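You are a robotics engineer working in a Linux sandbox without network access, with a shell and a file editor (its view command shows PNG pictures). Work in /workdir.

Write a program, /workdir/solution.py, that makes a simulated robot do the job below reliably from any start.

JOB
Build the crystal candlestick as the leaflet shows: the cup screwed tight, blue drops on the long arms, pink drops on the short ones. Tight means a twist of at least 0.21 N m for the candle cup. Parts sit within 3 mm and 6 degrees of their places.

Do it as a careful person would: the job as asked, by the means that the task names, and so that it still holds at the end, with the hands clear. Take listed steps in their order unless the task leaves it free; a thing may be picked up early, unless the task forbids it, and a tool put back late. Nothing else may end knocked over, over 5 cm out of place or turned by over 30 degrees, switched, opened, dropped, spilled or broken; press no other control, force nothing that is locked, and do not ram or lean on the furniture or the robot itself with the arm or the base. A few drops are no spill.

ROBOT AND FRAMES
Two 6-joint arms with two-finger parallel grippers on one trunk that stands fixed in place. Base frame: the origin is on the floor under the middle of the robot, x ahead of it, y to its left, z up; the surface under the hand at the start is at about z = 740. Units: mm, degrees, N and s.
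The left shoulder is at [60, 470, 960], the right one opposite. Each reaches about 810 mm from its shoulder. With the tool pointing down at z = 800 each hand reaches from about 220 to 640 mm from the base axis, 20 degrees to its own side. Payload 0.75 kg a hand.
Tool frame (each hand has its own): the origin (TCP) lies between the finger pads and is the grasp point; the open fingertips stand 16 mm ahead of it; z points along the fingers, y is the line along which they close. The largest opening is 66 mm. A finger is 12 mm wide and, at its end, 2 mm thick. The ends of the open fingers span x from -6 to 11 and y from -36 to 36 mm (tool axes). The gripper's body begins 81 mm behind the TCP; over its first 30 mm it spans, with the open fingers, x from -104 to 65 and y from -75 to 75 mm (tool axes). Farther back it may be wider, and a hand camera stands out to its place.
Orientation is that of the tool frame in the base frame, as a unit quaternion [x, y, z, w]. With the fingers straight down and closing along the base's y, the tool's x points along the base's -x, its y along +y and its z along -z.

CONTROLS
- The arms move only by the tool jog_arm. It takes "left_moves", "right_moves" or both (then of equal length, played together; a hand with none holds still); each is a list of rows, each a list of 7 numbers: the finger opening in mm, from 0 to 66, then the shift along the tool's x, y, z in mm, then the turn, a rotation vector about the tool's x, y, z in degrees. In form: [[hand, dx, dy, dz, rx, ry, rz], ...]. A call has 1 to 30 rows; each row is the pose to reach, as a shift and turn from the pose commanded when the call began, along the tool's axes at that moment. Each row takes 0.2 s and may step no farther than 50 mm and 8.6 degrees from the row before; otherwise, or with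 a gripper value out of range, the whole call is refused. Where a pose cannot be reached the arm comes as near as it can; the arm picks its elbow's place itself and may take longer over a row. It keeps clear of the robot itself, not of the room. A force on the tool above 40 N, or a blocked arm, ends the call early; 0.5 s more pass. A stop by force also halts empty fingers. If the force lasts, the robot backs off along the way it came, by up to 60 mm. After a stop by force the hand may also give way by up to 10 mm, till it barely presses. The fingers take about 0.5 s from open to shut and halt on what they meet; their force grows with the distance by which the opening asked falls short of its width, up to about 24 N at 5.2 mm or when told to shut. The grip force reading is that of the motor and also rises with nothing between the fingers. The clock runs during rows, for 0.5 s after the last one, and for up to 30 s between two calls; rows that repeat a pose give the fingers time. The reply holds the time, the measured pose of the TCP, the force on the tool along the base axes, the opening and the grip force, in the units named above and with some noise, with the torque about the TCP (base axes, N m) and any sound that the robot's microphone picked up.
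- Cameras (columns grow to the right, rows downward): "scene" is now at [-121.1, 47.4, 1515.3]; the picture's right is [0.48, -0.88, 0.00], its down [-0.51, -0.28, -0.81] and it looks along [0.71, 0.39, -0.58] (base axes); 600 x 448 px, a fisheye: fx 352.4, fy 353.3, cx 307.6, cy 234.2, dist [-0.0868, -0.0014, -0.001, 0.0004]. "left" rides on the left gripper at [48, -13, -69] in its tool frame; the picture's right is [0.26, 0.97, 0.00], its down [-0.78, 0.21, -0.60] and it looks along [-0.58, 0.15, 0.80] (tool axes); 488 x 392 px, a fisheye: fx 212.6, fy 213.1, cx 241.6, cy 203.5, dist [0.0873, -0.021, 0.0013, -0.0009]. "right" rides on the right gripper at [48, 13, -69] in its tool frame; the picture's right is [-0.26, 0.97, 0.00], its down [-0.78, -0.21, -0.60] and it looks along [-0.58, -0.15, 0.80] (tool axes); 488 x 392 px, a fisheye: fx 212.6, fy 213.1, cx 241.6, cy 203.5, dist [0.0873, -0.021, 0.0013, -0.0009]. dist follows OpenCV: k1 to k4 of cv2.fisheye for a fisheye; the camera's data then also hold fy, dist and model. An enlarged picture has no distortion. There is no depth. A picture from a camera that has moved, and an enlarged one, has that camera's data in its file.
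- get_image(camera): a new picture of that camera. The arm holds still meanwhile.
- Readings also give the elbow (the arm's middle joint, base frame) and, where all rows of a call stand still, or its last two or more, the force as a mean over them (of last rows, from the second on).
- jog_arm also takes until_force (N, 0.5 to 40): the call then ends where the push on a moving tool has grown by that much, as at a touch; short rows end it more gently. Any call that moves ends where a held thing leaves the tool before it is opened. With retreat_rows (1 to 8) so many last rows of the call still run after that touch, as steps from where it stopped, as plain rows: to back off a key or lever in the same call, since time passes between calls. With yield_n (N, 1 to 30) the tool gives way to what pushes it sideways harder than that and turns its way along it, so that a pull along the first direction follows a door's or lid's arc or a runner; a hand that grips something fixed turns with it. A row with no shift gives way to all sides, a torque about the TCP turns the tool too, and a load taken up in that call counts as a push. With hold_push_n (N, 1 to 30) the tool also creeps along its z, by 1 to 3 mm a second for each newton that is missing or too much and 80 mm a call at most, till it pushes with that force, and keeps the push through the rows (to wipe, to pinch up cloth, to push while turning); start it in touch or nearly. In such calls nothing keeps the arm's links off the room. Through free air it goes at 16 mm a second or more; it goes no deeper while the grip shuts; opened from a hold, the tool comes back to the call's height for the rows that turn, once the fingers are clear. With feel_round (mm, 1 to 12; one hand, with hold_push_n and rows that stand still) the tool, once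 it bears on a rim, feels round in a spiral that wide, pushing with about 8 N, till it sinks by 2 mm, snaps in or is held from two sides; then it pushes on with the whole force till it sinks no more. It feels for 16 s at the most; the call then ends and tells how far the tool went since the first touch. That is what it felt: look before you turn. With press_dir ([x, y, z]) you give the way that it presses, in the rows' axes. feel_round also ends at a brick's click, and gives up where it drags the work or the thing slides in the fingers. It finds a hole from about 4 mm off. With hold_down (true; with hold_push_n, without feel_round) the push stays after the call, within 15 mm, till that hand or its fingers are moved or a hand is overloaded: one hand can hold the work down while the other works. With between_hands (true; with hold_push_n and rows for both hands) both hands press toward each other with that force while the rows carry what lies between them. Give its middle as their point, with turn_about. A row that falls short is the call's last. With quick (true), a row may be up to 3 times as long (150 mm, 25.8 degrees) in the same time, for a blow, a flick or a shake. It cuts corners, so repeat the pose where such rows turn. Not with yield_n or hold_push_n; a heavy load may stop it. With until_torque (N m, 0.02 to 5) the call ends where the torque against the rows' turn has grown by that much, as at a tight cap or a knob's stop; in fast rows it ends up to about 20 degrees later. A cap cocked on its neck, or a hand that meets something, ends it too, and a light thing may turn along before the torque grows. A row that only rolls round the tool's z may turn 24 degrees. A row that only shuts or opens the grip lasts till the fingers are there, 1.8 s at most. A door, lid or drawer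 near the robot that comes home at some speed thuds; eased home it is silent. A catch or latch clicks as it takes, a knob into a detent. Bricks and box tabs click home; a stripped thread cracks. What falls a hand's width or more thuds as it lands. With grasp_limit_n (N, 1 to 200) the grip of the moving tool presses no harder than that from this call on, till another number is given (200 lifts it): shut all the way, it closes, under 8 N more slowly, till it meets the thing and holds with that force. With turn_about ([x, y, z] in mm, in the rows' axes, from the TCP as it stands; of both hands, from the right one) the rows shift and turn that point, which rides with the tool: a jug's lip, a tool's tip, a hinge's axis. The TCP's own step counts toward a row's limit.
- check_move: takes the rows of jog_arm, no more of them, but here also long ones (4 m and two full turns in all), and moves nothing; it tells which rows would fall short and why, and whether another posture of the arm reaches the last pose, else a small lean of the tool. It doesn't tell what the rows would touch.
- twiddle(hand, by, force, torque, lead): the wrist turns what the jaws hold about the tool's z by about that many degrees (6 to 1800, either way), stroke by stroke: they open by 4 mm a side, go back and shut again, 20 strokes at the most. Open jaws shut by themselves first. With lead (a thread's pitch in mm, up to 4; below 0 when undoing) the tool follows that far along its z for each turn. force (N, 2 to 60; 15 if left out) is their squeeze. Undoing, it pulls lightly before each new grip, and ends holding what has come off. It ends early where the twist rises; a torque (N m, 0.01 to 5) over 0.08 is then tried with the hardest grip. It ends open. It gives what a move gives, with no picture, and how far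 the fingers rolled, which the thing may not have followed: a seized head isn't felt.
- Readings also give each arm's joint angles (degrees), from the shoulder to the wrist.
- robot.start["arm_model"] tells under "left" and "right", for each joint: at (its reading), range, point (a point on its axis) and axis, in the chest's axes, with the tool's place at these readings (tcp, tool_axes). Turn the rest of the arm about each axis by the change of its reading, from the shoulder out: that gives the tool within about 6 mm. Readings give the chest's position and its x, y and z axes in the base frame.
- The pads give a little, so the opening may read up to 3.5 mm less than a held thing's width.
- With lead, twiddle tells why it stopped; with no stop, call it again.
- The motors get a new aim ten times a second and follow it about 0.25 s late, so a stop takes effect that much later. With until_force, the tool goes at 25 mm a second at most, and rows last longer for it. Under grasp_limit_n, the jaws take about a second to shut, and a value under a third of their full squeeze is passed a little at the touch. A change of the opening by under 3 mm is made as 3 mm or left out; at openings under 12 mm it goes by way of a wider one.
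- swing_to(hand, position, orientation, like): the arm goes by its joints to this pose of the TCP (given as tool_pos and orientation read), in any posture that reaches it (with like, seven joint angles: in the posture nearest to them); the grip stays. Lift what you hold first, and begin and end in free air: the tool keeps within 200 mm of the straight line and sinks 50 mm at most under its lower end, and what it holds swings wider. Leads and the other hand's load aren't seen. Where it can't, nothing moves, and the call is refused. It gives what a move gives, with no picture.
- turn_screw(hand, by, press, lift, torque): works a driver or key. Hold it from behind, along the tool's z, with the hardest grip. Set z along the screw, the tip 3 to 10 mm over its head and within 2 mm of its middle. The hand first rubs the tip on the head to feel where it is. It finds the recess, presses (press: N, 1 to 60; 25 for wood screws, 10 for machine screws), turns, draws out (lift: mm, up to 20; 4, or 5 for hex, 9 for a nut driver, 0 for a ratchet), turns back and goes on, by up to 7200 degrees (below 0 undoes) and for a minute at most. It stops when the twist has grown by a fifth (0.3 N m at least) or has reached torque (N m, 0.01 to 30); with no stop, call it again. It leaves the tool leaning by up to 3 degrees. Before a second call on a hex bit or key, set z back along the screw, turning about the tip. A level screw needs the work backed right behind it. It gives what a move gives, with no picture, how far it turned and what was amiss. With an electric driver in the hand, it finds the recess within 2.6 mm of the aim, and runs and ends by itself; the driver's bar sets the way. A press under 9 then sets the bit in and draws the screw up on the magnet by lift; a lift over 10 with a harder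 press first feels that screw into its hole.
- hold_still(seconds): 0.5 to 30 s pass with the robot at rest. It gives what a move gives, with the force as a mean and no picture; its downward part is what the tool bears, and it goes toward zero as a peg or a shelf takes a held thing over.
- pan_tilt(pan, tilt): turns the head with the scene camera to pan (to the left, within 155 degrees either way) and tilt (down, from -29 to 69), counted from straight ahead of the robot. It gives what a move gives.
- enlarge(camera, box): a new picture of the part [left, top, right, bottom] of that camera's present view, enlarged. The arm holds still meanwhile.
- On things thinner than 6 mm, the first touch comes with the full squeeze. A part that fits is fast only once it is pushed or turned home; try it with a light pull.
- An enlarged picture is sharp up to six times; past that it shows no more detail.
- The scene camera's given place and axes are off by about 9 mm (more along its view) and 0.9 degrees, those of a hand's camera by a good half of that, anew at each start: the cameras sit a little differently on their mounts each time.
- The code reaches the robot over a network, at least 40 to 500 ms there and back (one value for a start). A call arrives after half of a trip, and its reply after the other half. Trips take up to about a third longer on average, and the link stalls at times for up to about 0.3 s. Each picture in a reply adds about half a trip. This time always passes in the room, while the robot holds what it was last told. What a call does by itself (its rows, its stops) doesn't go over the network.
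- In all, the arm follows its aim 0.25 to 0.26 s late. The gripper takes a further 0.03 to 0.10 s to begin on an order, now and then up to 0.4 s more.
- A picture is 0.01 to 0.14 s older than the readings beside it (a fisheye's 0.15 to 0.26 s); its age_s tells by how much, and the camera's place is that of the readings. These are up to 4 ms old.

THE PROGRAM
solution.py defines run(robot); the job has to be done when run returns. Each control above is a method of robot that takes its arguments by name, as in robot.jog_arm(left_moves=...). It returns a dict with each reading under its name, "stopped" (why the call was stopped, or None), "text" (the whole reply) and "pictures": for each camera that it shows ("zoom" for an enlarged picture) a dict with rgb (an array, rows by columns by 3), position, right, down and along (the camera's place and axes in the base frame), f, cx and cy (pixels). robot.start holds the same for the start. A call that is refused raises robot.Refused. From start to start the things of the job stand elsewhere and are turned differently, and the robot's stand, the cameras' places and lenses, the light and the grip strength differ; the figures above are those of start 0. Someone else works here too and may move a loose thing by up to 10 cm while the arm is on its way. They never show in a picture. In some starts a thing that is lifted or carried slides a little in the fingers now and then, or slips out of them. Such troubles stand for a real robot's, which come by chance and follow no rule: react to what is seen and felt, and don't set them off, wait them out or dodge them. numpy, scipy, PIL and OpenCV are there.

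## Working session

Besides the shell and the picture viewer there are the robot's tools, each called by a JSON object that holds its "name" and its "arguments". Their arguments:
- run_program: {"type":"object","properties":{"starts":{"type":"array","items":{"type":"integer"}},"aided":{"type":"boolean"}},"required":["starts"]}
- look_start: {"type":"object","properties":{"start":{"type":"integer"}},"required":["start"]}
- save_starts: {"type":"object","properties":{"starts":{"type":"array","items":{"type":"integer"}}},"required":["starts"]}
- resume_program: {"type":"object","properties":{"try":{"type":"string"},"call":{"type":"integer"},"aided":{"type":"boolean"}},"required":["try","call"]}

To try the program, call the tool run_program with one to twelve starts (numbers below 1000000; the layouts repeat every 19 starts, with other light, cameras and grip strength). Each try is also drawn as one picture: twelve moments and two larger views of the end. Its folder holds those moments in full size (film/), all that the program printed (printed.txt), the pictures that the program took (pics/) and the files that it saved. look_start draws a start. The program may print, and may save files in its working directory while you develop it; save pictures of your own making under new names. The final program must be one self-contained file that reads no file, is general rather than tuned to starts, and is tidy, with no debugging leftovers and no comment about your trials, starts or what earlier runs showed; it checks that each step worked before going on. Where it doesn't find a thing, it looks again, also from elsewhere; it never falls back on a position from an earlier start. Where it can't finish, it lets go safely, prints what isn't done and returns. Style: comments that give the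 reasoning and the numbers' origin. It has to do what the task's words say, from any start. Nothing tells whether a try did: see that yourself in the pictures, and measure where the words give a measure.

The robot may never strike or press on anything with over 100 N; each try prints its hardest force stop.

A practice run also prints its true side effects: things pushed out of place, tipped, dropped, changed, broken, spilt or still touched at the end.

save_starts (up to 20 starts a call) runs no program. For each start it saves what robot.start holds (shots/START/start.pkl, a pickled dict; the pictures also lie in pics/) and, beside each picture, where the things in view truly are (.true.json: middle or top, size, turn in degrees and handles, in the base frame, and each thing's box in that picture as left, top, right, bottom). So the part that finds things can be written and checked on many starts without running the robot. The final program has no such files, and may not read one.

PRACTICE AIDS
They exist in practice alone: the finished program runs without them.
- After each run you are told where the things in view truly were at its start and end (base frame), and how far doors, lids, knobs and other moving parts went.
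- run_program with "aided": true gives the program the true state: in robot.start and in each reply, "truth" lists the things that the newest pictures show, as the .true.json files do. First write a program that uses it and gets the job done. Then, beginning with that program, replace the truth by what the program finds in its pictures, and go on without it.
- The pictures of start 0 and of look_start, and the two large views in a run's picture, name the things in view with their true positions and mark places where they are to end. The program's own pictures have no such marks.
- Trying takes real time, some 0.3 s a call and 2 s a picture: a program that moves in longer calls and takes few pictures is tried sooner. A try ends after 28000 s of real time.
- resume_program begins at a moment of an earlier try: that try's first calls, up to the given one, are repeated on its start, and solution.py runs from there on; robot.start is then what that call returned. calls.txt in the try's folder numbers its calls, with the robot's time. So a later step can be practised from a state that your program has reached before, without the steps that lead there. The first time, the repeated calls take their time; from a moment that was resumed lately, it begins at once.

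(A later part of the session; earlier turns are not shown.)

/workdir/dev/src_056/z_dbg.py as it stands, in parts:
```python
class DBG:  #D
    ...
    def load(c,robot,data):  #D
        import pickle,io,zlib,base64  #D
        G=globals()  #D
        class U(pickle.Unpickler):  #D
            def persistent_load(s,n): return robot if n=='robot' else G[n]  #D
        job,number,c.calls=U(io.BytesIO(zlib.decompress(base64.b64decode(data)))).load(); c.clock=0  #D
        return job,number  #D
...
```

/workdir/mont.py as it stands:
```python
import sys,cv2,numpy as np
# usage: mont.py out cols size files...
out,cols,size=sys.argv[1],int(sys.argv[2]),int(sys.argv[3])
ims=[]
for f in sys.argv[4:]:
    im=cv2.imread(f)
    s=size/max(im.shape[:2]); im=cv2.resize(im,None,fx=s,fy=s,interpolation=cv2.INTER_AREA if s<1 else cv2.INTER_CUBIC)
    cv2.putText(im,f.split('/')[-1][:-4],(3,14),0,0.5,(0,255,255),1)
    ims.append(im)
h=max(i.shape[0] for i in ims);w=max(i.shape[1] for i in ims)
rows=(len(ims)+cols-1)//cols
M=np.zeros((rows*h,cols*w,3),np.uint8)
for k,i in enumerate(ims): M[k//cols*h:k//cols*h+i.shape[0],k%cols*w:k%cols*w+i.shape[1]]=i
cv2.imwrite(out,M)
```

```bash
cd /workdir && for s in 118 114 99; do echo == $s; grep -A5 "   before" runs/057_start$s/log.txt | grep "fit" | awk '{print $3,$4,$6,$8,$10,($11=="REJECTED"?"REJ":"")}' | paste - - - | cut -c1-150; grep -c REJECTED runs/057_start$s/log.txt; grep REJECTED runs/057_start$s/log.txt | cut -c1-90 | head -12; done; grep -n "slipped" -B22 -A6 src/h_bench.py | sed -n 1,110p
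```

```text
== 118
crown n134 1.00 0.95 1.0 	crown n35 0.92 1.00 0.4 	blue n218 0.91 0.97 0.0 
crown n107 0.88 0.98 0.4 	crown n56 0.84 1.00 2.7 	blue n293 0.95 0.90 0.1 
crown n143 0.83 0.99 0.4 	crown n48 0.96 1.00 3.4 	blue n235 0.93 0.96 0.2 
crown n101 0.88 0.97 0.8 	crown n44 0.86 0.95 3.8 	blue n295 0.92 0.96 0.1 
crown n182 0.96 0.94 0.8 	crown n53 0.94 0.99 2.9 	pink n211 0.91 0.95 0.8 
crown n186 0.96 0.95 0.9 	crown n74 0.94 0.99 3.1 	pink n214 0.83 0.93 0.1 
crown n180 0.87 0.97 0.7 	crown n50 0.94 0.98 4.8 	pink n195 0.91 0.93 0.2 
crown n187 0.93 0.96 0.8 	crown n47 0.96 1.00 1.3 	pink n199 0.89 0.95 0.2 
25
   fit#1 left fingers n199 found 0.38 col 0.80 mah 16.0 REJECTED [ -2.2  -2.1 -30.8  -0.2 
   fit#30 right fingers n166 found 0.42 col 0.50 mah 11.5 REJECTED [ 10.   -1.9 -17.1   0.
   fit#36 right fingers n206 found 0.37 col 0.58 mah 4.8 REJECTED [ 5.1  2.  13.8  0.   0.
   fit#104 left crown n532 found 0.80 col 0.86 mah 0.9 REJECTED [ 0.1  0.1  1.1 -0.2  0.  
   fit#105 left crown n565 found 0.51 col 0.61 mah 0.2 REJECTED [ 0.1  0.6  0.3 -0.1 -0.1 
   fit#106 left crown n565 found 0.53 col 0.61 mah 4.1 REJECTED [ 0.1  0.6  0.3 -0.1 -6.  
   fit#107 left crown n563 found 0.52 col 0.61 mah 15.5 REJECTED [  0.1   0.5   0.6   0.  
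   fit#112 left crown n564 found 0.51 col 0.61 mah 15.2 REJECTED [ -0.    0.6   0.4  -0.3 
   fit#113 left crown n564 found 0.51 col 0.61 mah 3.9 REJECTED [-0.   0.5  0.5 -0.2  5.8 
   fit#194 left crown n385 found 0.59 col 0.59 mah 14.4 REJECTED [ -0.4  -1.1  -0.8   0.1 
   fit#195 left crown n385 found 0.59 col 0.59 mah 3.4 REJECTED [-0.3 -1.1 -0.7  0.   5.5 
   fit#323 left crown n455 found 0.71 col 0.78 mah 0.3 REJECTED [ 0.   0.4  0.8 -0.1  0.1 
== 114
crown n151 0.93 0.98 0.4 	crown n103 0.93 0.99 2.1 	blue n214 0.93 0.97 0.1 
crown n153 0.88 0.99 0.4 	crown n83 0.69 0.94 4.1 	blue n243 0.90 0.96 0.1 
crown n149 0.91 0.99 1.8 	crown n73 0.99 0.99 4.6 	blue n290 0.90 0.97 0.0 
crown n110 0.86 0.97 0.3 	crown n109 0.86 0.98 0.4 	blue n247 0.90 0.98 0.1 
crown n195 0.88 0.98 0.2 	crown n108 0.97 1.00 6.5 	pink n249 0.91 0.96 0.2 
crown n193 0.90 0.98 0.6 	crown n96 0.80 0.98 2.4 	pink n237 0.90 0.97 0.1 
crown n200 0.89 0.98 0.4 	crown n97 0.86 0.98 3.5 	pink n239 0.91 0.95 0.1 
crown n199 0.88 0.99 0.8 	crown n102 0.94 0.99 2.7 	pink n237 0.94 0.96 0.0 
40
   fit#31 right fingers n196 found 0.39 col 0.64 mah 8.7 REJECTED [-1.1  2.8 20.  -0.1 -0.
   fit#177 left crown n362 found 0.59 col 0.61 mah 14.8 REJECTED [  0.7   1.3   1.1   0.2 
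   fit#178 left crown n362 found 0.60 col 0.61 mah 3.7 REJECTED [ 0.7  1.3  1.1  0.1  5.7 
   fit#197 left crown n450 found 0.78 col 0.83 mah 0.6 REJECTED [-0.7  0.   0.6 -0.2 -0.1 
   fit#198 left crown n437 found 0.60 col 0.65 mah 0.1 REJECTED [-0.9  0.6  0.7 -0.1 -0.2 
   fit#199 left crown n435 found 0.60 col 0.65 mah 4.4 REJECTED [-0.9  0.5  0.9 -0.1 -6.1 
   fit#200 left crown n435 found 0.59 col 0.65 mah 16.0 REJECTED [ -1.    0.5   0.8  -0.1 
   fit#205 left crown n442 found 0.58 col 0.63 mah 15.1 REJECTED [ -1.2   0.3   0.8   0.  
   fit#206 left crown n437 found 0.57 col 0.63 mah 3.7 REJECTED [-1.2  0.4  0.4 -0.   5.8 
   fit#253 left crown n445 found 0.80 col 0.84 mah 0.6 REJECTED [-0.1 -0.5  0.6 -0.1 -0.  
   fit#255 left crown n427 found 0.59 col 0.66 mah 4.1 REJECTED [-0.4 -0.3  0.1 -0.1 -6.1 
   fit#256 left crown n425 found 0.60 col 0.66 mah 15.7 REJECTED [ -0.4  -0.3   0.1  -0.1 
== 99
crown n139 0.95 0.98 1.3 	crown n69 0.63 1.00 6.8 	blue n251 0.94 0.96 0.1 
crown n149 0.87 1.00 0.6 	crown n96 0.98 1.00 0.6 	blue n273 0.90 0.97 0.1 
crown n157 0.88 1.00 0.2 	crown n88 0.90 0.99 1.5 	blue n235 0.93 0.98 0.1 
crown n141 0.92 1.00 0.3 	crown n62 0.97 1.00 2.4 	blue n267 0.91 0.97 0.2 
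crown n191 0.93 0.97 0.8 	crown n89 0.91 0.97 5.6 	pink n218 0.90 0.94 0.1 
crown n191 0.92 0.98 1.1 	crown n121 0.95 1.00 1.3 	pink n216 0.88 0.90 0.1 
crown n177 0.90 0.98 0.2 	crown n114 0.78 0.99 0.2 	pink n225 0.92 0.92 0.0 
crown n185 0.95 0.99 0.1 	crown n111 0.96 0.99 2.2 	pink n208 0.91 0.94 0.1 
20
   fit#30 right fingers n149 found 0.50 col 0.57 mah 9.9 REJECTED [ -6.1  -8.7 -11.6   0.2
   fit#104 left crown n526 found 0.79 col 0.81 mah 0.7 REJECTED [ 0.2  0.3  1.2 -0.1  0.  
   fit#105 left crown n552 found 0.52 col 0.58 mah 0.1 REJECTED [ 0.2  0.6  0.8 -0.1 -0.  
   fit#106 left crown n551 found 0.53 col 0.58 mah 3.9 REJECTED [ 0.2  0.6  0.6 -0.2 -6.  
   fit#107 left crown n551 found 0.50 col 0.57 mah 15.3 REJECTED [  0.3   0.6   0.9  -0.3 
   fit#112 left crown n547 found 0.53 col 0.58 mah 15.2 REJECTED [  0.2   0.5   0.8   0.1 
   fit#113 left crown n550 found 0.52 col 0.58 mah 3.9 REJECTED [ 0.1  0.5  0.7  0.   5.9 
   fit#313 left crown n491 found 0.74 col 0.70 mah 0.2 REJECTED [ 0.1  0.6  0.9 -0.1  0.  
   fit#314 left crown n521 found 0.53 col 0.54 mah 0.2 REJECTED [ 0.2  0.6  1.  -0.   0.  
   fit#315 left crown n521 found 0.53 col 0.54 mah 4.1 REJECTED [ 0.2  0.5  1.  -0.1 -6.  
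   fit#316 left crown n517 found 0.54 col 0.55 mah 15.5 REJECTED [  0.1   0.6   0.8  -0.2 
   fit#321 left crown n517 found 0.52 col 0.53 mah 15.6 REJECTED [  0.1   0.6   1.1   0.2 
```

```bash
cd /workdir && grep -n "slipped" src/*.py | cut -c1-160; cat src/f_hand.py | grep -v "#D" | sed -n 1,330p
```

```text
src/f_hand.py:86:        raise Setback(f'the {thing.name} has slipped out')
# ---------------------------------------------------------------- moving an arm

# A joint stays behind its aim by a band of friction against its last direction of travel, by a
# share of its load (per N m) and by a rest. These are first guesses; each move refines them.
LAG = np.array([[0.12, 0.74, 0.38, 0.12, 0.16, 0.13],
                [0, -0.115, -0.1, -0.5, -0.4, 0],
                [0, 0, 0, 0, 0, 0]]).T * DEG
LAG_DOUBT = np.array([[0.03, 0.12, 0.08, 0.04, 0.05, 0.04],
                      [0, 0.02, 0.03, 0.2, 0.2, 0],
                      [0.1, 0.1, 0.1, 0.1, 0.1, 0.1]]).T * DEG
LAG_SCATTER = np.array([0.08, 0.12, 0.18, 0.17, 0.2, 0.18]) * DEG
STIFFNESS = np.array([4.0, 4.2, 3.0, 0.7, 0.7, 0.15]) / DEG      # N m per radian
ROLL_FRICTION = 0.05                                              # N m
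ROW_SHIFT, ROW_TURN = 28.0, 5.5 * DEG     # a row's limits, less room for the friction bands
JOINT_SWEEP = np.array([600, 600, 500, 200, 200, 120])      # the hand's way in mm per radian
OPEN, FOREARM_RADIUS = 66.0, 45.0


def within_range(q):
    return bool(((q >= JOINT_LOW) & (q <= JOINT_HIGH)).all())


class Hand(ArmModel):
    """An arm that is steered by its joints' readings and keeps clear of what the world holds."""

    def __init__(self, robot, world, side):
        super().__init__(world.errors, side, robot.start)
        self.robot, self.world, self.held, self.grip = robot, world, None, OPEN
        self.width = 0.0                              # of what it holds
        self.seat = NOWHERE, None                     # where that would land, and on what
        self.reply, self.parked, self.adrift = robot.start, False, True
        self.aim = self.wanted = self.q               # joint angles: as commanded, as meant
        self.way = np.zeros(6)                        # -1 to 1: where in its friction band
        self.lags, self.lags_cov = LAG.copy(), LAG_DOUBT[..., None] ** 2 * np.eye(3)

    def read(self, reply):
        self.reply, self.opening = reply, reply[self.name + '_grip_width']
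        self.q = joints_for(self.name, self.pose_in(reply))

    def causes(self, q):
        return np.c_[self.way, gravity_load(*forward(self.name, q), self.payload), np.ones(6)]

    def lag(self, q):
        """How far the aim has to lead for the joints to get to q on their present way."""
        return (self.lags * self.causes(q)).sum(1)

    def learn(self):
        """A Kalman step for the lag of each joint that has just been driven in free air."""
        causes = self.causes(self.q)
        self.lags_cov[:, 2, 2] += (0.3 * LAG_SCATTER) ** 2
        for k in np.flatnonzero(abs(self.way) == 1):
            push = self.lags_cov[k] @ causes[k]
            gain = push / (causes[k] @ push + LAG_SCATTER[k] ** 2)
            miss = self.aim[k] - self.q[k] - self.lags[k] @ causes[k]
            self.lags[k] += gain * np.clip(miss, -DEG, DEG)
            self.lags_cov[k] -= np.outer(gain, push)

    def send(self, aims, **options):
        """One call of jog_arm through these commanded joint angles."""
        origin = inverse(forward(self.name, self.aim)[0])
        rows = [[float(self.grip), *(between(np.eye(4), origin @ forward(self.name, aim)[0])
                                     / spread(1, 1)).round(3).tolist()] for aim in aims]
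        self.read(self.robot.jog_arm(**{self.name + '_moves': rows}, **options))
        self.aim = aims[-1]
        if self.reply['stopped']:
            self.lost_aim()
        if self.held and (self.opening < self.width / 2
                          or 'left the tool' in str(self.reply['stopped'])):
            self.lost_part()
        return self.reply

    def lost_part(self):
        """The foot is never carried high. Any other part may be anywhere now, unless it was right
        over the hole that it came from, or over the stem or hook that it was bound for."""
        thing, self.held, self.payload = self.held, None, 0.0
        seat, bearer = self.seat
        if thing.kind == 'foot':
            thing.put(on_table(thing.pose), spread([3, 3, 0.1], [0.15, 0.15, 5]))
        elif bearer and level_distance(carry(bearer.pose, seat[:3, 3]), thing.place) < 25:
            thing.put(seat, spread(0.7, 3), bearer)
            self.world.unconfirmed.append(thing)
        else:
            thing.put(NOWHERE, STANDING)
        raise Setback(f'the {thing.name} has slipped out')

    def lost_aim(self):
        """After a call that chose its own end, the aim is only known to lie near the readings."""
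        self.way[:], self.wanted, self.aim, self.adrift = 0, self.q, self.q, True

    def swing(self, q):
        """In free air: to these readings by the robot's own path, which leaves the aim known."""
        self.way[:] = 0
        aim = q + self.lag(q)
        pose = forward(self.name, aim)[0]
        self.read(self.robot.swing_to(
            hand=self.name, position=pose[:3, 3].tolist(), like=np.insert(aim / DEG, 2, 0).tolist(),
            orientation=Rotation.from_matrix(pose[:3, :3]).as_quat().tolist()))
        self.aim, self.wanted, self.adrift = aim, self.q, False

    def aims_along(self, corners, pace):
        """An aim for each row along straight lines through these readings, easing in and out."""
        corners = np.vstack([self.wanted, corners])
        # Each call's aim scatters by a millimetre or so; a joint that has nowhere to go is left
        # in the middle of its friction band, where that doesn't stir it.
        self.way[np.ptp(corners, axis=0) < 0.1 * DEG] = 0
        rows = [0.0]
        for first, second in zip(corners, corners[1:]):
            poses = [forward(self.name, q)[0] for q in np.linspace(first, second, 3)]
            steps = np.array([between(*poses[:2]), between(*poses[1:])])
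            rows.append(rows[-1] + 1e-6 + 2 / pace * max(
                np.linalg.norm(steps[:, :3], axis=1).max() / ROW_SHIFT,
                np.linalg.norm(steps[:, 3:], axis=1).max() / ROW_TURN))
        count = int(np.ceil(rows[-1] + 1.2))
        speeds = np.minimum(np.minimum(np.arange(count) + 1.5, np.arange(count, 0, -1) - 0.2), 2)
        aims = []
        for stop in np.cumsum(speeds) / speeds.sum() * rows[-1]:
            q = np.array([np.interp(stop, rows, column) for column in corners.T])
            self.way = np.clip(self.way + (q - self.wanted) / (0.08 * DEG), -1, 1)
            self.wanted = q
            aims.append(q + self.lag(q))
        return aims + aims[-1:] * 2     # time to come to rest, as pictures are a quarter second old

    def follow(self, legs, pace, learn=True):
        """Along each leg's readings at this share of full speed, and checks that it got there."""
        aims = [aim for leg in legs for aim in self.aims_along(leg, pace)]
        self.parked = False
        for part in np.array_split(aims, int(np.ceil(len(aims) / 30))):
            if self.send(part)['stopped']:
                raise Setback(f"the {self.name} arm was stopped: {self.reply['stopped']}")
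        miss = between(forward(self.name, self.q)[0], forward(self.name, self.wanted)[0])
        if np.linalg.norm(miss / spread(25, 10)) > 1:     # twice what friction can explain
            self.lost_aim()
            raise Setback(f'the {self.name} arm has not gone where it was sent')
        if learn and not self.adrift:
            self.learn()

    def readings_for(self, tool):
        """Like joints_to, but never more than 2 degrees into the margins of the joints' ranges."""
        q = np.clip(self.joints_to(tool), JOINT_LOW - 2 * DEG, JOINT_HIGH + 2 * DEG)
        if np.linalg.norm(between(self.tool_at(q), tool) / spread(25, 7)) > 1:
            raise Setback(f'the {self.name} arm does not reach that far')
        return q

    def line_to(self, tool):
        """Joint readings along a straight line to this true pose; None if any is out of range."""
        start = self.tool_at(self.wanted)
        twist = between(start, tool)
        count = 1 + int(max(np.linalg.norm(twist[:3]) / 12, np.linalg.norm(twist[3:]) / (8 * DEG)))
        line = [self.joints_to(nudged(start, twist * (k + 1) / count)) for k in range(count)]
        return line if all(map(within_range, line[1:] or line)) else None

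    def move(self, tool, pace=0.5, learn=True):
        """Straight to this true pose. Where it may touch something, the lag tells nothing."""
        self.follow([self.line_to(tool) or [self.readings_for(tool)]], pace, learn)

    def settle(self, tool, within=1.0, tries=4):
        """Works the tool to this true pose against friction, as near as so many tries get it."""
        goal = self.readings_for(tool)
        for attempt in range(tries + 1):
            # Height matters least, and a turn counts by how far it moves the end of a part.
            miss = between(self.tool, tool)
            off = np.linalg.norm(miss * [1, 1, 0.5, 40, 40, 25])
            if off <= within or (attempt == tries and off < 6):
                return
            _, points, axes = forward(self.name, self.q)
            reach = np.linalg.norm(np.cross(axes, tool[:3, 3] - points), axis=1) + 25
            wrong = abs(goal - self.q) * reach > within / 2
            self.way, self.wanted = np.sign(goal - self.q) * wrong, np.where(wrong, goal, self.q)
            self.send([self.wanted + self.lag(goal)] * 2)
            self.learn()
        self.lost_aim()
        raise Setback(f'the {self.name} arm stays {off:.0f} mm off its goal')

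    def press(self, force, rows=3):
        """From rest against something firm: bears straight down on it with this force (N)."""
        tool, points, axes = forward(self.name, self.q)
        torques = -force * np.cross(axes, tool[:3, 3] - points)[:, 2] / 1000
        self.way, self.wanted = np.clip(torques * 4, -1, 1), self.q
        last = self.q + self.lag(self.q) + torques / STIFFNESS
        return self.send([*np.linspace(self.aim, last, rows + 1)[1:], last])

    def feel_down(self):
        """Straight down till the hand or its load bears on something, or the table is reached."""
        depths = np.linspace(0, self.tool[2, 3] - TABLE, 31)[1:]
        rows = [[self.grip, *(-depth * self.tool[2, :3]).tolist(), 0, 0, 0] for depth in depths]
        self.read(self.robot.jog_arm(**{self.name + '_moves': rows}, until_force=8))
        self.lost_aim()

    def roll(self, angle, step, **options):
        """Turns the last joint alone; clockwise as seen from the wrist if the angle is positive."""
        turns = np.linspace(0, angle, 1 + int(np.ceil(abs(angle) / step)))[1:]
        # A call takes 30 rows, and a rotation vector tells turns of under 180 degrees only.
        calls = int(np.ceil(max(len(turns) / 30, abs(angle) / (170 * DEG))))
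        for part in np.array_split(turns, calls):
            steps = (part - part[0] + turns[0])[:, None] * np.eye(6)[5] * MIRROR[self.name]
            self.wanted = self.wanted + steps[-1]
            if self.send(self.aim + steps, **options)['stopped']:
                break
        return self.reply

    def twist(self):
        """The torque (N m) with which the wrist turns clockwise, beyond its own friction.

        The reading scatters by 0.035 N m, so it is averaged with what the joint's lag tells.
        """
        lag = MIRROR[self.name] * (self.aim - self.q)[5] * STIFFNESS[5]
        read = -np.dot(self.reply[self.name + '_ft_torque'], self.tool[:3, 2])
        return (2 * lag + read) / 3 - ROLL_FRICTION

    def fingers(self, opening, rows=4):
        """Opens or shuts the fingers while the arm rests where it is."""
        self.grip, self.way[:], self.wanted = opening, 0, self.q
        self.send([self.q + self.lag(self.q)] * rows)

    def grips(self, width):
        """Whether the fingers have shut to this width, less what the pads give."""
        return -5 < self.opening - width < 3

    def room(self, tool, points, opening=None, cargo=None):
        """The clearance from points, table and platform: of the fingers, and of all the rest."""
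        opening = self.opening if opening is None else opening
        elbow, wrist = forward(self.name, joints_for(self.name, tool))[1][2:4]
        along = np.clip((points - elbow) @ (wrist - elbow) / FOREARM ** 2, 0, 1)
        forearm = np.linalg.norm(points - elbow - np.outer(along, wrist - elbow), axis=1)
        near = carry(inverse(tool), points)
        near = near[np.linalg.norm(near + 60 * Z, axis=1) < 240]
        bulk = [(piece, np.eye(4)) for piece in HAND_BODY]
        if cargo:
            bulk.append((HULLS[cargo[0]], cargo[1]))
        gaps = []
        for solids in (finger_solids(np.eye(4), opening), bulk):
            corners = np.vstack([carry(tool @ pose, piece.corners) for piece, pose in solids])
            gaps.append(min([corners[:, 2].min() - TABLE, PLATFORM.distance(corners).min()]
                            + [piece.distance(carry(inverse(pose), near)).min(initial=60)
                               for piece, pose in solids]))
        return gaps[0], min(gaps[1], forearm.min(initial=500) - FOREARM_RADIUS)

    def route(self, goal):
        """Corners in joint space of a free path to these readings: direct, else over the top."""
        points = self.world.obstacles()
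        cargo = (self.held.kind, self.held.own) if self.held else None
        error = self.tool @ inverse(forward(self.name, self.q)[0])

        def gap(q):
            tool = error @ forward(self.name, q)[0]
            return min(self.room(tool, points, self.grip or None, cargo)), tool[:3, 3]

        def free(first, second, margin):
            """The margin has to be kept all along, but toward the ends it narrows to theirs."""
            share, length = 0.0, abs(second - first) @ JOINT_SWEEP + 1
            while share < 1:
                room, place = gap(first + share * (second - first))
                needed = min(margin, *(min(0.8 * least, least) - 1 + np.linalg.norm(place - end) / 5
                                       for least, end in ends))
                if room < needed:
                    return False
                share += (room - needed + max(needed / 2, 4)) / length
            return True

        def raised(q, shift):
            pose = shifted(forward(self.name, q)[0], shift)
            return np.clip(joints_for(self.name, pose), JOINT_LOW, JOINT_HIGH)

        start = self.wanted
        ends = gap(start), gap(goal)
        for margin in (30, 15):
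            if free(start, goal, margin):
                return [goal]
            for attempt in range(40):
                shifts = ((attempt % 5 + 1) * 35 * Z
                          + (attempt > 4) * self.world.random.normal(0, 35, (2, 3)))
                up, over = raised(start, shifts[0]), raised(goal, shifts[1])
                for path in ([over, goal], [up, goal], [up, over, goal]):
                    legs = list(zip([start] + path, path))
                    if all(free(*leg, margin) for leg in legs[::-1]):
                        return path
        raise Setback(f'no free way for the {self.name} arm')

    def travel(self, tool):
        """To this true pose by a free path."""
        if self.adrift:
            self.swing(self.q)
        # The arm trails its aim and would cut the corners, so it comes to rest at each.
        self.follow([[corner] for corner in self.route(self.readings_for(tool))],
                    0.7 if self.held else 1.0)

    def park(self):
        """Out to its own side, where it neither hides the table nor hinders the other arm."""
        if not self.parked:
            self.travel(self.parking())
            self.parked = True

    def parking(self):
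        return frame([330, -500 * MIRROR[self.name], 1050], tool_axes(0, 0))

    def picture(self, points, margin=0.0, widest=150):
        if self.white is None:
            plain = self.robot.get_image(camera=self.name)['pictures'][self.name]
            self.white = table_colour(plain['rgb'])
        self.age()
        return Picture(self, enlarge(self.robot, self, points, margin, widest), self.white)

    def sees(self, point):
        """Whether the point lies within 45 degrees of the camera's axis and near enough to tell."""
        ahead = carry(inverse(self.eye), point)
        return np.hypot(ahead[0], ahead[1]) < ahead[2] and np.linalg.norm(ahead) < 450

    def look(self, thing, part=None, least=0.5):
        """Takes a picture of the thing, or of some points of it, and fits it."""
        return self.world.fit(self.picture_of(thing, part), thing, least)

    def picture_of(self, thing, part=None, margin=5.0):
        """The picture leaves the more margin, the less sure the thing's place is."""
        points = (np.vstack([carry(pose, piece.corners) for piece, pose in thing.marks()[0]])
                  if part is None else carry(thing.pose, part))
        rates = np.linalg.solve(lever(points.mean(0)), thing.rates() - self.eye_rates())[:3]
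        doubt = np.sqrt(np.trace(rates @ self.errors.cov @ rates.T) / 2)
        return self.picture(points, margin + 2.5 * doubt)

    def look_at_fingers(self):
        """With the empty fingers half shut, so that both tips fit into one sharp picture."""
        self.fingers(24.0)
        picture = self.picture(carry(self.tool, block((-10, 10), (-22, 22), (-12, 16))), 12)
        self.grip = OPEN
        return self.fit_fingers(picture)

    def fit_fingers(self, picture):
        """From a wrong distance one finger alone may fit, so several are tried; all rests on this
        fit, so it only counts if three quarters of the outline are found."""
        errors, along = self.errors, self.camera.start + 2
```

```bash
cd /workdir && cat src/h_bench.py | grep -v "#D"
```

```text
# ---------------------------------------------------------------- taking and setting down

# Doubt (mm, degrees) about a part that was left alone for a while, and about one just let go.
LEFT_ALONE, LET_GO = spread([3, 3, 0], [0, 0, 2]), STANDING + spread([2, 2, 0], [0, 0, 3])
SETTLED = LET_GO + spread([0, 0, 0.5], 0)   # and about one that has come to rest after a fall
# Doubt about a part in the fingers, in the tool's axes: the pads fix y, but not x and z.
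IN_FINGERS, SLID = spread([1, 0.4, 1], [1, 2, 1]), spread([4, 0.5, 4], [2, 8, 2])
ASKEW = spread([8, 8, 1], [8, 8, 10])       # and about a drop that was brushed in its hole
FOOT_MASS = 0.5                             # kg
SEARCH_SPOTS = block((290, 520), (0, 230, -230), [TABLE])


class Bench:
    """Both hands and the head camera at the table: finds parts, takes them and sets them down."""

    def __init__(self, robot):
        self.robot, self.world, self.table, self.site = robot, World(), None, None
        self.head = HeadCamera(self.world.errors, robot.start['pictures']['scene'])
        self.hands = [Hand(robot, self.world, side) for side in SIDES]
        self.world.arms, self.last_taken = dict(zip(SIDES, self.hands)), None

    def part(self, kind):
        return self.world.all(kind)[0]

    def loose(self):
        """All that should be on the table by itself; an empty holder is of no more concern."""
        return [thing for thing in self.world.things if not thing.parent and thing.marks()[0]]

    def overview(self):
        for hand in self.hands:
            hand.park()
        return Survey(self.world, panorama(self.robot, self.head))

    def find_all(self):
        """Finds all parts from the head, then learns the arms' errors by looking at them."""
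        self.robot.pan_tilt(pan=0, tilt=45)
        self.head.given = camera_pose(self.robot.get_image(camera='scene')['pictures']['scene'])
        for hand in self.hands:
            hand.swing(hand.joints_to(hand.parking()))
            hand.parked = True
        survey = self.overview()
        for thing in self.loose():
            survey.find(thing)
        survey.map_table()
        for thing in self.loose():
            if not survey.in_front(thing, thing.place):
                thing.put(NOWHERE, STANDING)
        for hand in self.hands:
            self.calibrate(hand)
        for thing in self.loose():
            if thing.missing:
                self.search(thing, survey)
        # By now it is better known where the head camera is.
        self.table = survey.map_table()

    def calibrate(self, hand):
        """Looks at the parts from very different postures, which brings out the arm's errors."""
        known = [thing for thing in self.loose() if not thing.missing]
        own = self.part('crown' if hand.name == 'left' else 'blue holder')
        spots = [thing.place for thing in (own, self.part('foot')) if thing in known]
        views = ([tool for spot in spots for tool in viewpoints(hand, spot + 40 * Z, 190)]
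                 or viewpoints(hand, SEARCH_SPOTS[0], 260))
        finger_fits = 0
        for tool in varied(hand, views, 5):
            self.reach(hand, tool)
            if finger_fits < 2:
                finger_fits += hand.look_at_fingers()
            seen = [thing for thing in known if hand.sees(thing.place + 20 * Z)]
            seen.sort(key=lambda thing: np.linalg.norm(thing.place - hand.eye[:3, 3])
                      - 2 * RADIUS[thing.kind])
            for thing in seen[:3]:
                hand.look(thing)
        if not finger_fits:
            raise Setback(f'the {hand.name} camera does not make out its fingers')

    def look_again(self):
        """Finds anew whatever the head camera no longer sees where it was."""
        survey = self.overview()
        gone = []
        for thing in self.loose():
            thing.loosen(LEFT_ALONE)
            if thing.missing or not self.world.fit(survey.picture, thing):
                gone.append(thing)
        lost = [thing for thing in gone if not survey.find(thing)]
        # Only from close by can it be told whether a part has fallen over.
        for thing in self.loose():
            if thing in lost or (thing.kind in LEANS and thing in gone + [self.last_taken]):
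                self.search(thing, survey)

    def search(self, thing, survey):
        """With the hands' cameras: where it was, where the head sees its colour, then all over."""
        spots = [thing.place] * (not thing.missing) + list(survey.sightings(thing, 2))
        distance = 300 if thing.kind == 'foot' else 220     # well over its stem, wherever that is
        for spot in spots + list(SEARCH_SPOTS):
            hand = self.nearer_hand(spot)
            tools = viewpoints(hand, spot, distance, 2)
            # The second view is left to chance, so that a repeated search sees something new.
            for tool in [*tools[:1], *self.world.random.permutation(tools[1:])[:1]]:
                self.reach(hand, tool)
                seen = (not thing.missing and hand.sees(thing.place) and hand.look(thing)
                        or Survey(self.world, hand.picture(spot[None], 170)).find(thing, True))
                examine = self.find_bore if thing.kind == 'round bead' else self.examine
                if seen and (thing.kind not in LEANS or examine(thing)):
                    return
        thing.put(NOWHERE, STANDING)

    def close_looks(self, thing, count):
        """Yields a hand at each of so many places close to the thing."""
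        hand = self.nearer_hand(thing.middle)
        for tool in varied(hand, viewpoints(hand, thing.middle, 110, count), count):
            self.reach(hand, tool)
            yield hand

    def examine(self, thing):
        """Tells from close by whether the thing stands or how it lies."""
        for number, hand in enumerate(self.close_looks(thing, 2)):
            if number:
                hand.look(thing)
            elif not Survey(self.world, hand.picture(thing.middle[None], 70)).find(thing, True):
                return False
        thing.put(thing.pose, SETTLED)
        return True

    def find_bore(self, bead):
        """The like for the round bead. Its outline changes little as it rolls, so each way in
        which it can rest is rated in five pictures, by its outline and by its bore."""
        ways = np.radians([(0, 0), *itertools.product(LEANS[bead.kind], range(0, 360, 10))])
        merits = np.zeros(len(ways))

        def resting(way):
            return tumbled(bead.kind, np.r_[bead.middle[:2], TABLE], *way)

        for hand in self.close_looks(bead, 5):
            bead.loosen(spread(3, 0))
            picture = hand.picture_of(bead)
            for k, way in enumerate(ways if self.world.fit(picture, bead) else []):
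                merit, pose = self.world.best_fit(picture, bead, [resting(way)], spread(2, 2), 0.3)
                merits[k] += merit and merit + bore_contrast(picture, pose)
        bead.put(resting(ways[merits.argmax()]), SETTLED)
        return merits.any()

    def nearer_hand(self, place):
        return min(self.hands, key=lambda hand: level_distance(place, SHOULDER[hand.name]))

    def reach(self, hand, tool):
        """Only one hand is ever over the table."""
        for other in self.hands:
            if other is not hand:
                other.park()
        hand.travel(tool)

    def sight(self, hand, thing):
        """Makes sure that the thing is still about where it is thought to be."""
        if hand.look(thing):
            return
        thing.root.loosen(2 * LEFT_ALONE)
        if hand.look(thing):
            return
        if isinstance(thing.parent, Holder):
            # A drop that has been brushed may stand turned and askew in its hole.
            picture = hand.picture_of(thing, margin=20)
            poses = turned(thing.base[:3, 3], 20)[:9]
            _, own = self.world.best_fit(picture, thing, poses, ASKEW)
            if own is not None:
                thing.put(own, 2 * IN_HOLE, thing.parent)
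                if self.world.fit(picture, thing):
                    return
        raise Setback(f'the {thing.name} is not where it was')

    def confirm(self, hand, thing):
        """Makes sure that a part just let go has stayed, if need be by looks from elsewhere."""
        if hand.sees(thing.place) and hand.look(thing):
            return
        thing.loosen(spread(2, 3))
        for tool in viewpoints(hand, carry(thing.pose, HULLS[thing.kind].centre), 150)[::3]:
            self.reach(hand, tool)
            if hand.look(thing):
                return
        thing.put(NOWHERE, STANDING)
        raise Setback(f'the {thing.name} has not stayed where it was put')

    def take(self, hand, thing, grip, cramped=0):
        """Closes in on the thing with a look at each stage, and grips it."""
        hand.grip, self.last_taken = opening_for(thing.kind, grip, cramped), thing
        self.reach(hand, backed(thing.pose @ grip, 100 if thing.kind == 'foot' else 75))
        thing.loosen(LEFT_ALONE)
        for distance in (30, 0):
            self.sight(hand, thing)
            if min(hand.room(thing.pose @ grip, self.world.obstacles([thing]), hand.grip)) < 0:
                raise Setback(f'the {thing.name} has to be taken in another way')
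            hand.move(backed(thing.pose @ grip, distance))
        hand.look(thing)
        hand.settle(thing.pose @ grip, 0.7 if thing.lies else 1.5)
        hand.fingers(0)
        hand.width, hand.seat = width_at(thing.kind, grip), (thing.base, thing.parent)
        if not hand.grips(hand.width):
            raise Setback(f'the fingers shut to {hand.opening:.0f} mm on the {thing.name}')
        # The pads have pushed it to their middle and set its axis parallel to them.
        own = inverse(hand.tool) @ thing.pose
        own[:3, :3] = turn(own[1, 2] * np.cross(Y, own[:3, 2])) @ own[:3, :3]
        own[1, 3] -= carry(own, HEIGHT[thing.kind] / 2 * Z if by_ends(grip) else thing.pivot)[1]
        thing.put(own, IN_FINGERS, hand)
        hand.held, hand.payload = thing, FOOT_MASS * (thing.kind == 'foot')

    def check_hold(self, hand):
        """Looks how the part sits in the fingers now; it may have slid or swung on the pads."""
        thing = hand.held
        thing.loosen(IN_FINGERS / 2)
        if hand.look(thing, least=0.6):
            return
        picture, before = hand.picture_of(thing, margin=25), thing.own
        pads, down = frame(GRIPS[thing.kind][1] * Z), -hand.tool[2, :3] * [1, 0, 1]
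        poses = [nudged(pads, np.r_[slide * down, swing * DEG * Y]) @ inverse(pads) @ before
                 for swing in range(-45, 46, 15) for slide in (0, 10)]
        # A bead's outline changes little as it swings, so a wide swing needs a clearly better fit.
        _, own = self.world.best_fit(picture, thing, poses, SLID, handicap=lambda own: (
            np.linalg.norm(between(before, own)[3:]) / 3))
        if own is None:
            raise Setback(f'the {thing.name} is not seen in the fingers')
        thing.put(own, SLID / 2, hand)
        self.world.fit(picture, thing)

    def choose_goal(self, hand, goals, rise):
        """The easiest of these poses for the part as it sits in the fingers now."""
        thing = hand.held
        cost, goal = best_setting(hand, thing.kind, inverse(thing.own), goals, rise, least=BAREST)
        if np.isinf(cost):
            raise Setback(f'the {thing.name} has to be taken anew')
        return goal

    def let_go(self, hand, pose, doubt, parent=None):
        """Opens the fingers; the part is then expected in this pose."""
        thing, hand.held, hand.payload = hand.held, None, 0.0
        opening = opening_for(thing.kind, inverse(thing.own))
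        thing.put(pose, doubt, parent)
        hand.fingers(opening)

    def fetch(self, thing, goals, rise):
        """Takes the thing so that it can be set into one of the goals; None if no grip serves."""
        if thing.missing:
            raise Setback(f'the {thing.name} is nowhere to be seen')
        for cramped in range(3):
            way = best_way(self.hands, thing, goals, rise, cramped)
            if way:
                hand, grip = way
                self.take(hand, thing, grip, cramped)
                hand.move(shifted(hand.tool, (15 if thing.kind == 'foot' else 30) * Z), learn=False)
                return hand
        return None

    def set_down(self, hand, goals, holder=None):
        """Onto the table or into a holder. The heavy foot is kept just over the table."""
        thing = hand.held
        goal = self.choose_goal(hand, goals, 30)

        def tool(height):
            return shifted(goal, height * Z) @ inverse(thing.own)

        if thing.kind != 'foot':
            self.reach(hand, tool(35))
        elif level_distance(thing.place, goal[:3, 3]) > 5:
            hand.move(tool(15), learn=False)
        self.check_hold(hand)
        self.choose_goal(hand, [goal], 15)
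        if holder:
            hand.settle(tool(25))
        hand.move(tool(5), 0.3, learn=False)
        hand.payload = 0.0
        hand.move(tool(-2), 0.15, learn=False)
        if holder:
            self.let_go(hand, inverse(holder.pose) @ goal, 2 * IN_HOLE, holder)
        else:
            self.let_go(hand, shifted(goal, (thing.place - goal[:3, 3]) * [1, 1, 0]), LET_GO)
        hand.move(backed(hand.tool, 100 if thing.kind == 'foot' else 60))
        self.confirm(hand, thing)

    def resting_places(self, thing):
        """Yields (goals, holder): free holes for a drop, else free places on the table. What can't
        be stood up as it lies or is held is laid down so that it can be."""
        places = spare_places(self.world, self.table, thing, self.site)
        if thing.kind in DROP_HEIGHT:
            holder = self.part(thing.kind + ' holder')
            for hole in HOLES * (not holder.missing):
                place = carry(holder.pose, hole[:3, 3])
                if all(level_distance(drop.place, place) > 20 for drop in holder.marks()[1]):
                    yield turned(place, 180, holder.yaw), holder
        else:
            for place in places:
                yield turned(place), None
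        if thing.kind in LEANS and (thing.hand or thing.lies and self.fetch(thing, [], 0)):
            for choosy, place in itertools.product((True, False), places):
                if goals := laid_out(self.hands, thing, place, choosy):
                    yield goals, None

    def set_aside(self, *things):
        """Takes the first of these that allows it to the best resting place that a grip allows."""
        for thing in things:
            if not (thing.hand or any(ways_to_take(self.hands, thing, 2))):
                continue
            for goals, holder in self.resting_places(thing):
                hand = thing.hand or self.fetch(thing, goals, 35)
                if hand and np.isfinite(best_setting(hand, thing.kind, inverse(thing.own), goals,
                                                     35, least=CRAMPED)[0]):
                    return self.set_down(hand, goals, holder)
            if thing.hand:
                break
        raise Setback(f'there is no way to set the {things[0].name} aside')

    def make_way(self, thing):
        """Moves the thing to where it can be taken better, or else a part that hems it in."""
        in_way = []
        for other in self.loose():
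            if other is not thing and other.kind in ELBOW_ROOM:
                stood, other.base = other.base, NOWHERE
                in_way += [other] * any(ways_to_take(self.hands, thing, 1))
                other.base = stood
        self.set_aside(thing, *in_way)

    def withdraw(self, hand):
        """Out of whatever it was at: straight up with a part, straight back without."""
        thing, foot = hand.held, self.part('foot')
        hand.fingers(hand.grip)
        if hand.held is foot:
            self.set_down(hand, [on_table(foot.pose)])
        elif hand.held:
            outward = carry(thing.pose, thing.pivot) - foot.place
            away = np.hypot(*outward[:2])
            if away < ARM_LENGTH.get(thing.kind, 0) + 5 and abs(outward[2] - CROWN_SEAT) < 15:
                # Its ring may be on a hook: over the end post and off it.
                hand.move(shifted(hand.tool, (CROWN_SEAT + 4 - outward[2]) * Z), 0.12, learn=False)
                hand.move(shifted(hand.tool, 30 * level(heading(outward))), 0.12, learn=False)
            rise = max(30, (away < 30) * (TABLE + STEM_TOP + 40 - thing.place[2]))
            hand.move(shifted(hand.tool, rise * Z), 0.3, learn=False)
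        elif not hand.parked:
            hand.fingers(min(OPEN, max(hand.grip, hand.opening + 14)))
            if min(hand.room(hand.tool, self.world.obstacles())) < 30:
                hand.move(backed(hand.tool, 50), 0.3, learn=False)

    def recover(self, anyhow=False):
        """After a setback: hands clear, all parts found again, and nothing held.

        As the last resort a part is put down anyhow, on whatever lies beneath it.
        """
        for hand in self.hands:
            if anyhow and hand.held:
                hand.feel_down()
                self.let_go(hand, NOWHERE, STANDING)
            self.withdraw(hand)
        while self.world.unconfirmed:
            thing = self.world.unconfirmed.pop()
            with suppress(Setback):
                self.confirm(self.nearer_hand(thing.place), thing)
        self.look_again()
        for hand in self.hands:
            if hand.held:
                self.set_aside(hand.held)
                self.look_again()
```

```bash
cd /workdir && python3 - <<'E'
import glob,os,json,cv2
out=[]
for s in 114,118:
    z=sorted(glob.glob('runs/056_start%d/pics/*_zoom.png'%s),key=lambda f:int(os.path.basename(f).split('_')[0]))
    calls=[l.split() for l in open('runs/056_start%d/calls.txt'%s)]
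    en=[c for c in calls if c[3]=='enlarge']
    sc=[i for i,f in enumerate(z) if json.load(open(f[:-3]+'json'))['position'][2]>1400]
    print(s,[(i,en[i][1]) for i in sc])
    i=sc[2]
    out+=z[i-2:i+4]
open('/tmp/sel','w').write(' '.join(out))
E
python3 mont.py /tmp/m.png 6 300 $(cat /tmp/sel)
```

```text
114 [(0, '6.2'), (1, '6.6'), (79, '383.4'), (80, '383.8'), (474, '2067.0'), (475, '2067.4')]
118 [(0, '5.3'), (1, '5.5'), (74, '265.8'), (75, '266.0'), (202, '923.8'), (203, '924.1'), (207, '947.0'), (208, '947.3'), (373, '1452.0'), (374, '1452.2')]
```

View /tmp/m.png

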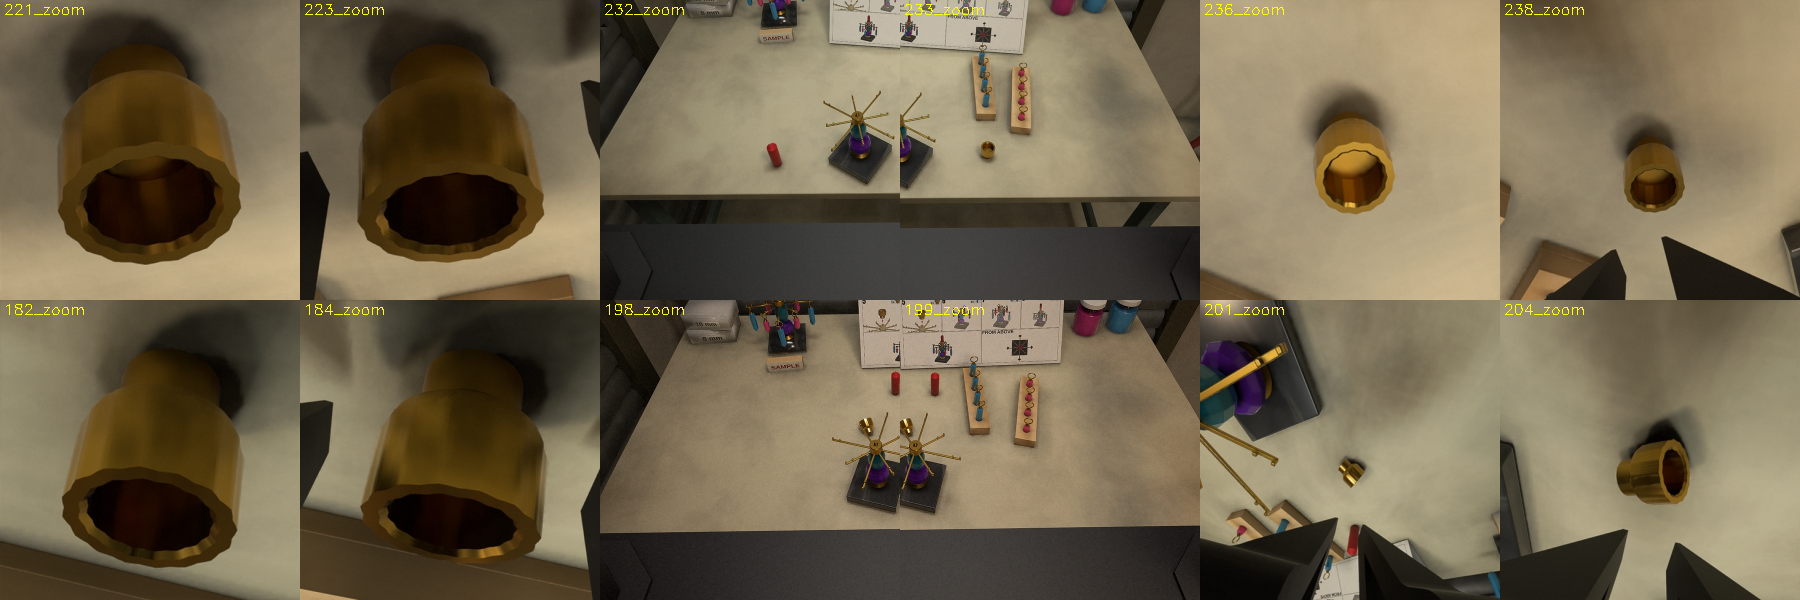

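```bash
cd /workdir && sed -n 1,273p src/d_world.py | grep -v "#D" | sed -n 20,200p; cat dev/lib.py; grep MARK runs/057_start118/log.txt | tail -16 | cut -c1-80
```

```text
    def add(self, doubt):
        slot = slice(len(self.x), len(self.x) + len(doubt))
        self.x, self.cov = np.pad(self.x, (0, len(doubt))), np.pad(self.cov, (0, len(doubt)))
        self.fade(slot, 0, doubt)
        return slot

    def fade(self, slot, kept, doubt):
        """Keeps a share of these errors and adds new doubt to them."""
        self.x[slot] *= kept
        self.cov[slot] *= kept
        self.cov[:, slot] *= kept
        self.cov[slot, slot] += np.diag(np.square(doubt))

    def rates(self, slot, block_of_rates):
        """A 6 by n matrix: the twist about the origin for each unit of error."""
        rates = np.zeros((6, len(self.x)))
        rates[:, slot] = block_of_rates
        return rates


class Thing:
    """A part. Its parent is the hand that holds it, the part that it rests on, or None.

    Its error is a twist along the parent's axes about the point where it is gripped, since that
    is where it would swing in the fingers or on a hook.
    """

    def __init__(self, errors, kind, pose=NOWHERE, doubt=STANDING, parent=None):
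        self.errors, self.kind, self.slot = errors, kind, errors.add(doubt)
        self.base, self.parent = pose, parent
        self.name = kind + ' drop' * (kind in DROP_HEIGHT)
        self.pivot = GRIPS[kind][0] * Z if kind in GRIPS else np.zeros(3)

    def put(self, pose, doubt, parent=None):
        """Starts afresh from this pose, given in the parent's frame if there is one."""
        self.errors.fade(self.slot, 0, doubt)
        self.base, self.parent = pose, parent

    def loosen(self, doubt):
        self.errors.fade(self.slot, 1, doubt)

    @property
    def root(self):
        return self.parent.root if isinstance(self.parent, Thing) else self

    @property
    def built_in(self):
        return self.root is not self and self.root.kind == 'foot'

    @property
    def missing(self):
        return self.root.base is NOWHERE

    @property
    def lies(self):
        return not self.parent and lean_of(self.pose) > 20 * DEG

    @property
    def hand(self):
        return self.root.parent

    @property
    def own(self):
        return nudged(self.base @ frame(self.pivot), self.errors.x[self.slot]) @ frame(-self.pivot)

    @property
    def pose(self):
        return self.parent.pose @ self.own if self.parent else self.own

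    @property
    def place(self):
        return self.pose[:3, 3]

    @property
    def middle(self):
        return carry(self.pose, HEIGHT[self.kind] / 2 * Z)

    @property
    def yaw(self):
        return heading(self.pose[:, 0])

    def rates(self):
        pivot = carry(self.pose, self.pivot)
        if not self.parent:
            return self.errors.rates(self.slot, lever(pivot))
        return (self.parent.rates()
                + self.errors.rates(self.slot, lever(pivot, self.parent.pose[:3, :3])))

    def solids(self):
        pose = self.pose
        return [(piece, pose) for piece in SHAPES[self.kind]]

    def marks(self):
        """The solids by which it is known in a picture, and the things that they belong to."""
        return self.solids(), [self]


class Holder(Thing):
    """Its wood is too like the table, so it is known by the prisms that stick out of it."""

    def __init__(self, errors, colour):
        super().__init__(errors, colour + ' holder')
        self.drops = [Thing(errors, colour, hole, IN_HOLE, self) for hole in HOLES]

    def marks(self):
        drops = [drop for drop in self.drops if drop.parent is self]
        return [(PRISMS[drop.kind], drop.pose) for drop in drops], drops


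class HeadCamera:
    """The scene camera; the manual has it off by 9 mm, more along its view, and by 0.9 degrees."""

    def __init__(self, errors, data):
        self.errors, self.name, self.lens, self.white = errors, 'scene', data, None
        self.slot, self.given = errors.add(spread([7, 7, 14], 0.8)), camera_pose(data)

    @property
    def eye(self):
        return self.given @ nudged(np.eye(4), self.errors.x[self.slot])

    def eye_rates(self):
        eye = self.eye
        return self.errors.rates(self.slot, lever(eye[:3, 3], eye[:3, :3]))


class ArmModel:
    """Where an arm's tool and camera truly are for the joint angles q that it reads.

    The errors: each joint's zero and its bending under weight, the shoulder's pose, the camera's
    mount, and a small rest that changes from place to place.
    """

    def __init__(self, errors, side, start):
        self.errors, self.name, self.lens = errors, side, start['pictures'][side]
        self.white, self.payload, self.opening = None, 0.0, start[side + '_grip_width']
        self.q = self.seen_at = joints_for(side, self.pose_in(start))
        self.mount = inverse(self.pose_in(start)) @ camera_pose(self.lens)
        # The manual has the tool off by some millimetres but 2 to 6 degrees: mostly at the wrist.
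        self.zeros = errors.add(np.array([0.7, 0.7, 0.7, 2.5, 2.5, 2.5]) * DEG)
        self.bending = errors.add(np.array([0, 0.06, 0.12, 0.6, 0.6, 0.6]) * DEG)
        self.shoulder = errors.add(spread(5, 0.5))
        self.local = errors.add(LOCAL_ERROR)
        self.camera = errors.add(spread([4, 4, 8], 0.5))      # most along its view

    def pose_in(self, reply):
        return frame(reply[self.name + '_tool_pos'],
                     Rotation.from_quat(reply[self.name + '_orientation']).as_matrix())

    def age(self):
        """Before a picture: forgets the local error as far as the arm has moved since the last."""
        kept = np.exp(-0.5 * np.sum((self.q - self.seen_at) ** 2) / LOCAL_SPAN ** 2)
        kept = min(kept, 0.98)
        self.errors.fade(self.local, kept, LOCAL_ERROR * np.sqrt(1 - kept ** 2))
        self.seen_at = self.q

    def chain(self, q):
        """Like forward, but with the errors known so far, and with the joints' loads."""
        x, shoulder = self.errors.x, frame(SHOULDER[self.name])
        load = gravity_load(*forward(self.name, q), self.payload)
        tool, points, axes = forward(self.name, q + x[self.zeros] + x[self.bending] * load)
        moved = nudged(shoulder, x[self.shoulder]) @ inverse(shoulder)
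        tool = nudged(moved @ tool, x[self.local])
        return tool, carry(moved, points), axes @ moved[:3, :3].T, load

    def tool_at(self, q):
        return self.chain(q)[0]

    def joints_to(self, tool):
        """The readings at which the tool truly has this pose; just out of range if it's too far."""
        asked = tool
        for _ in range(4):
            q = joints_for(self.name, asked)
            asked = nudged(asked, between(self.tool_at(q), tool))
        return joints_for(self.name, asked, JOINT_LOW[2] - ELBOW_BEND - 1e-6)

    @property
    def tool(self):
        return self.tool_at(self.q)

    pose = tool     # the frame of what it holds

import sys,pickle,json,time
sys.path.insert(0,'/workdir')
import build
open('/tmp/built.py','w').write(build.text())
exec(compile(build.text(),'/tmp/built.py','exec'))
np.set_printoptions(suppress=True,linewidth=170,precision=2)
def show(ims,cols=4,size=330,f='/tmp/a.png'):
    ims=[cv2.resize(i,(size,int(size*i.shape[0]/i.shape[1])),interpolation=cv2.INTER_AREA) for i in ims]
    h=max(i.shape[0] for i in ims); ims=[np.pad(i,((0,h-i.shape[0]),(0,0),(0,0))) for i in ims]
    while len(ims)%cols: ims.append(ims[0]*0)
    cv2.imwrite(f,np.vstack([np.hstack(ims[i:i+cols]) for i in range(0,len(ims),cols)]))
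KIND={'candlestick foot':'foot','round stem bead':'round bead','long stem bead':'long bead','hook crown':'crown','candle':'candle','long prism drop':'blue','short prism drop':'pink','candle cup':'cup','drop holder':'holder'}
def true_things(n):
    d=json.load(open('/workdir/shots/%d/pics/000_scene.true.json'%n)); d=d if isinstance(d,list) else d['things']
    return [(KIND[t['name']],upright([t['centre'][0],t['centre'][1],t['foot_top_z'][0]],(t['yaw']+(90 if t['name']=='drop holder' else 0))*DEG)) for t in d if t['name'] in KIND]
import zlib,base64,glob
class Fake:
    class Refused(Exception): pass
def ck(run,call):
    d=glob.glob('/workdir/runs/%s*'%run)[0]
    job,number=DBG.load(Fake(),base64.b64encode(zlib.compress(open('%s/ck%s.pkl'%(d,call),'rb').read())))
    return job
def pk(run,name): return pickle.load(open(glob.glob('/workdir/runs/%s*'%run)[0]+'/%s.pkl'%name,'rb'))
== call 422 t 696 MARK drop cost 0.5 None
== call 453 t 739 MARK hang pink drop 2 None
== call 453 t 739 MARK drop cost 0.6 None
== call 484 t 782 MARK hang pink drop 3 None
== call 502 t 821 MARK drop cost 0.8 None
== call 532 t 870 MARK hang pink drop 4 None
== call 549 t 908 MARK drop cost 0.8 None
== call 583 t 961 MARK look the drops over None
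== call 623 t 993 MARK drop cost 0.3 None
== call 651 t 1042 MARK drop cost 0.1 None
== call 679 t 1089 MARK drop cost 0.3 None
== call 708 t 1129 MARK drop cost 0.2 None
== call 735 t 1165 MARK drop cost 0.0 None
== call 803 t 1241 MARK put in the candle None
== call 825 t 1284 MARK over candle None
== call 834 t 1294 MARK take the hands away None
```

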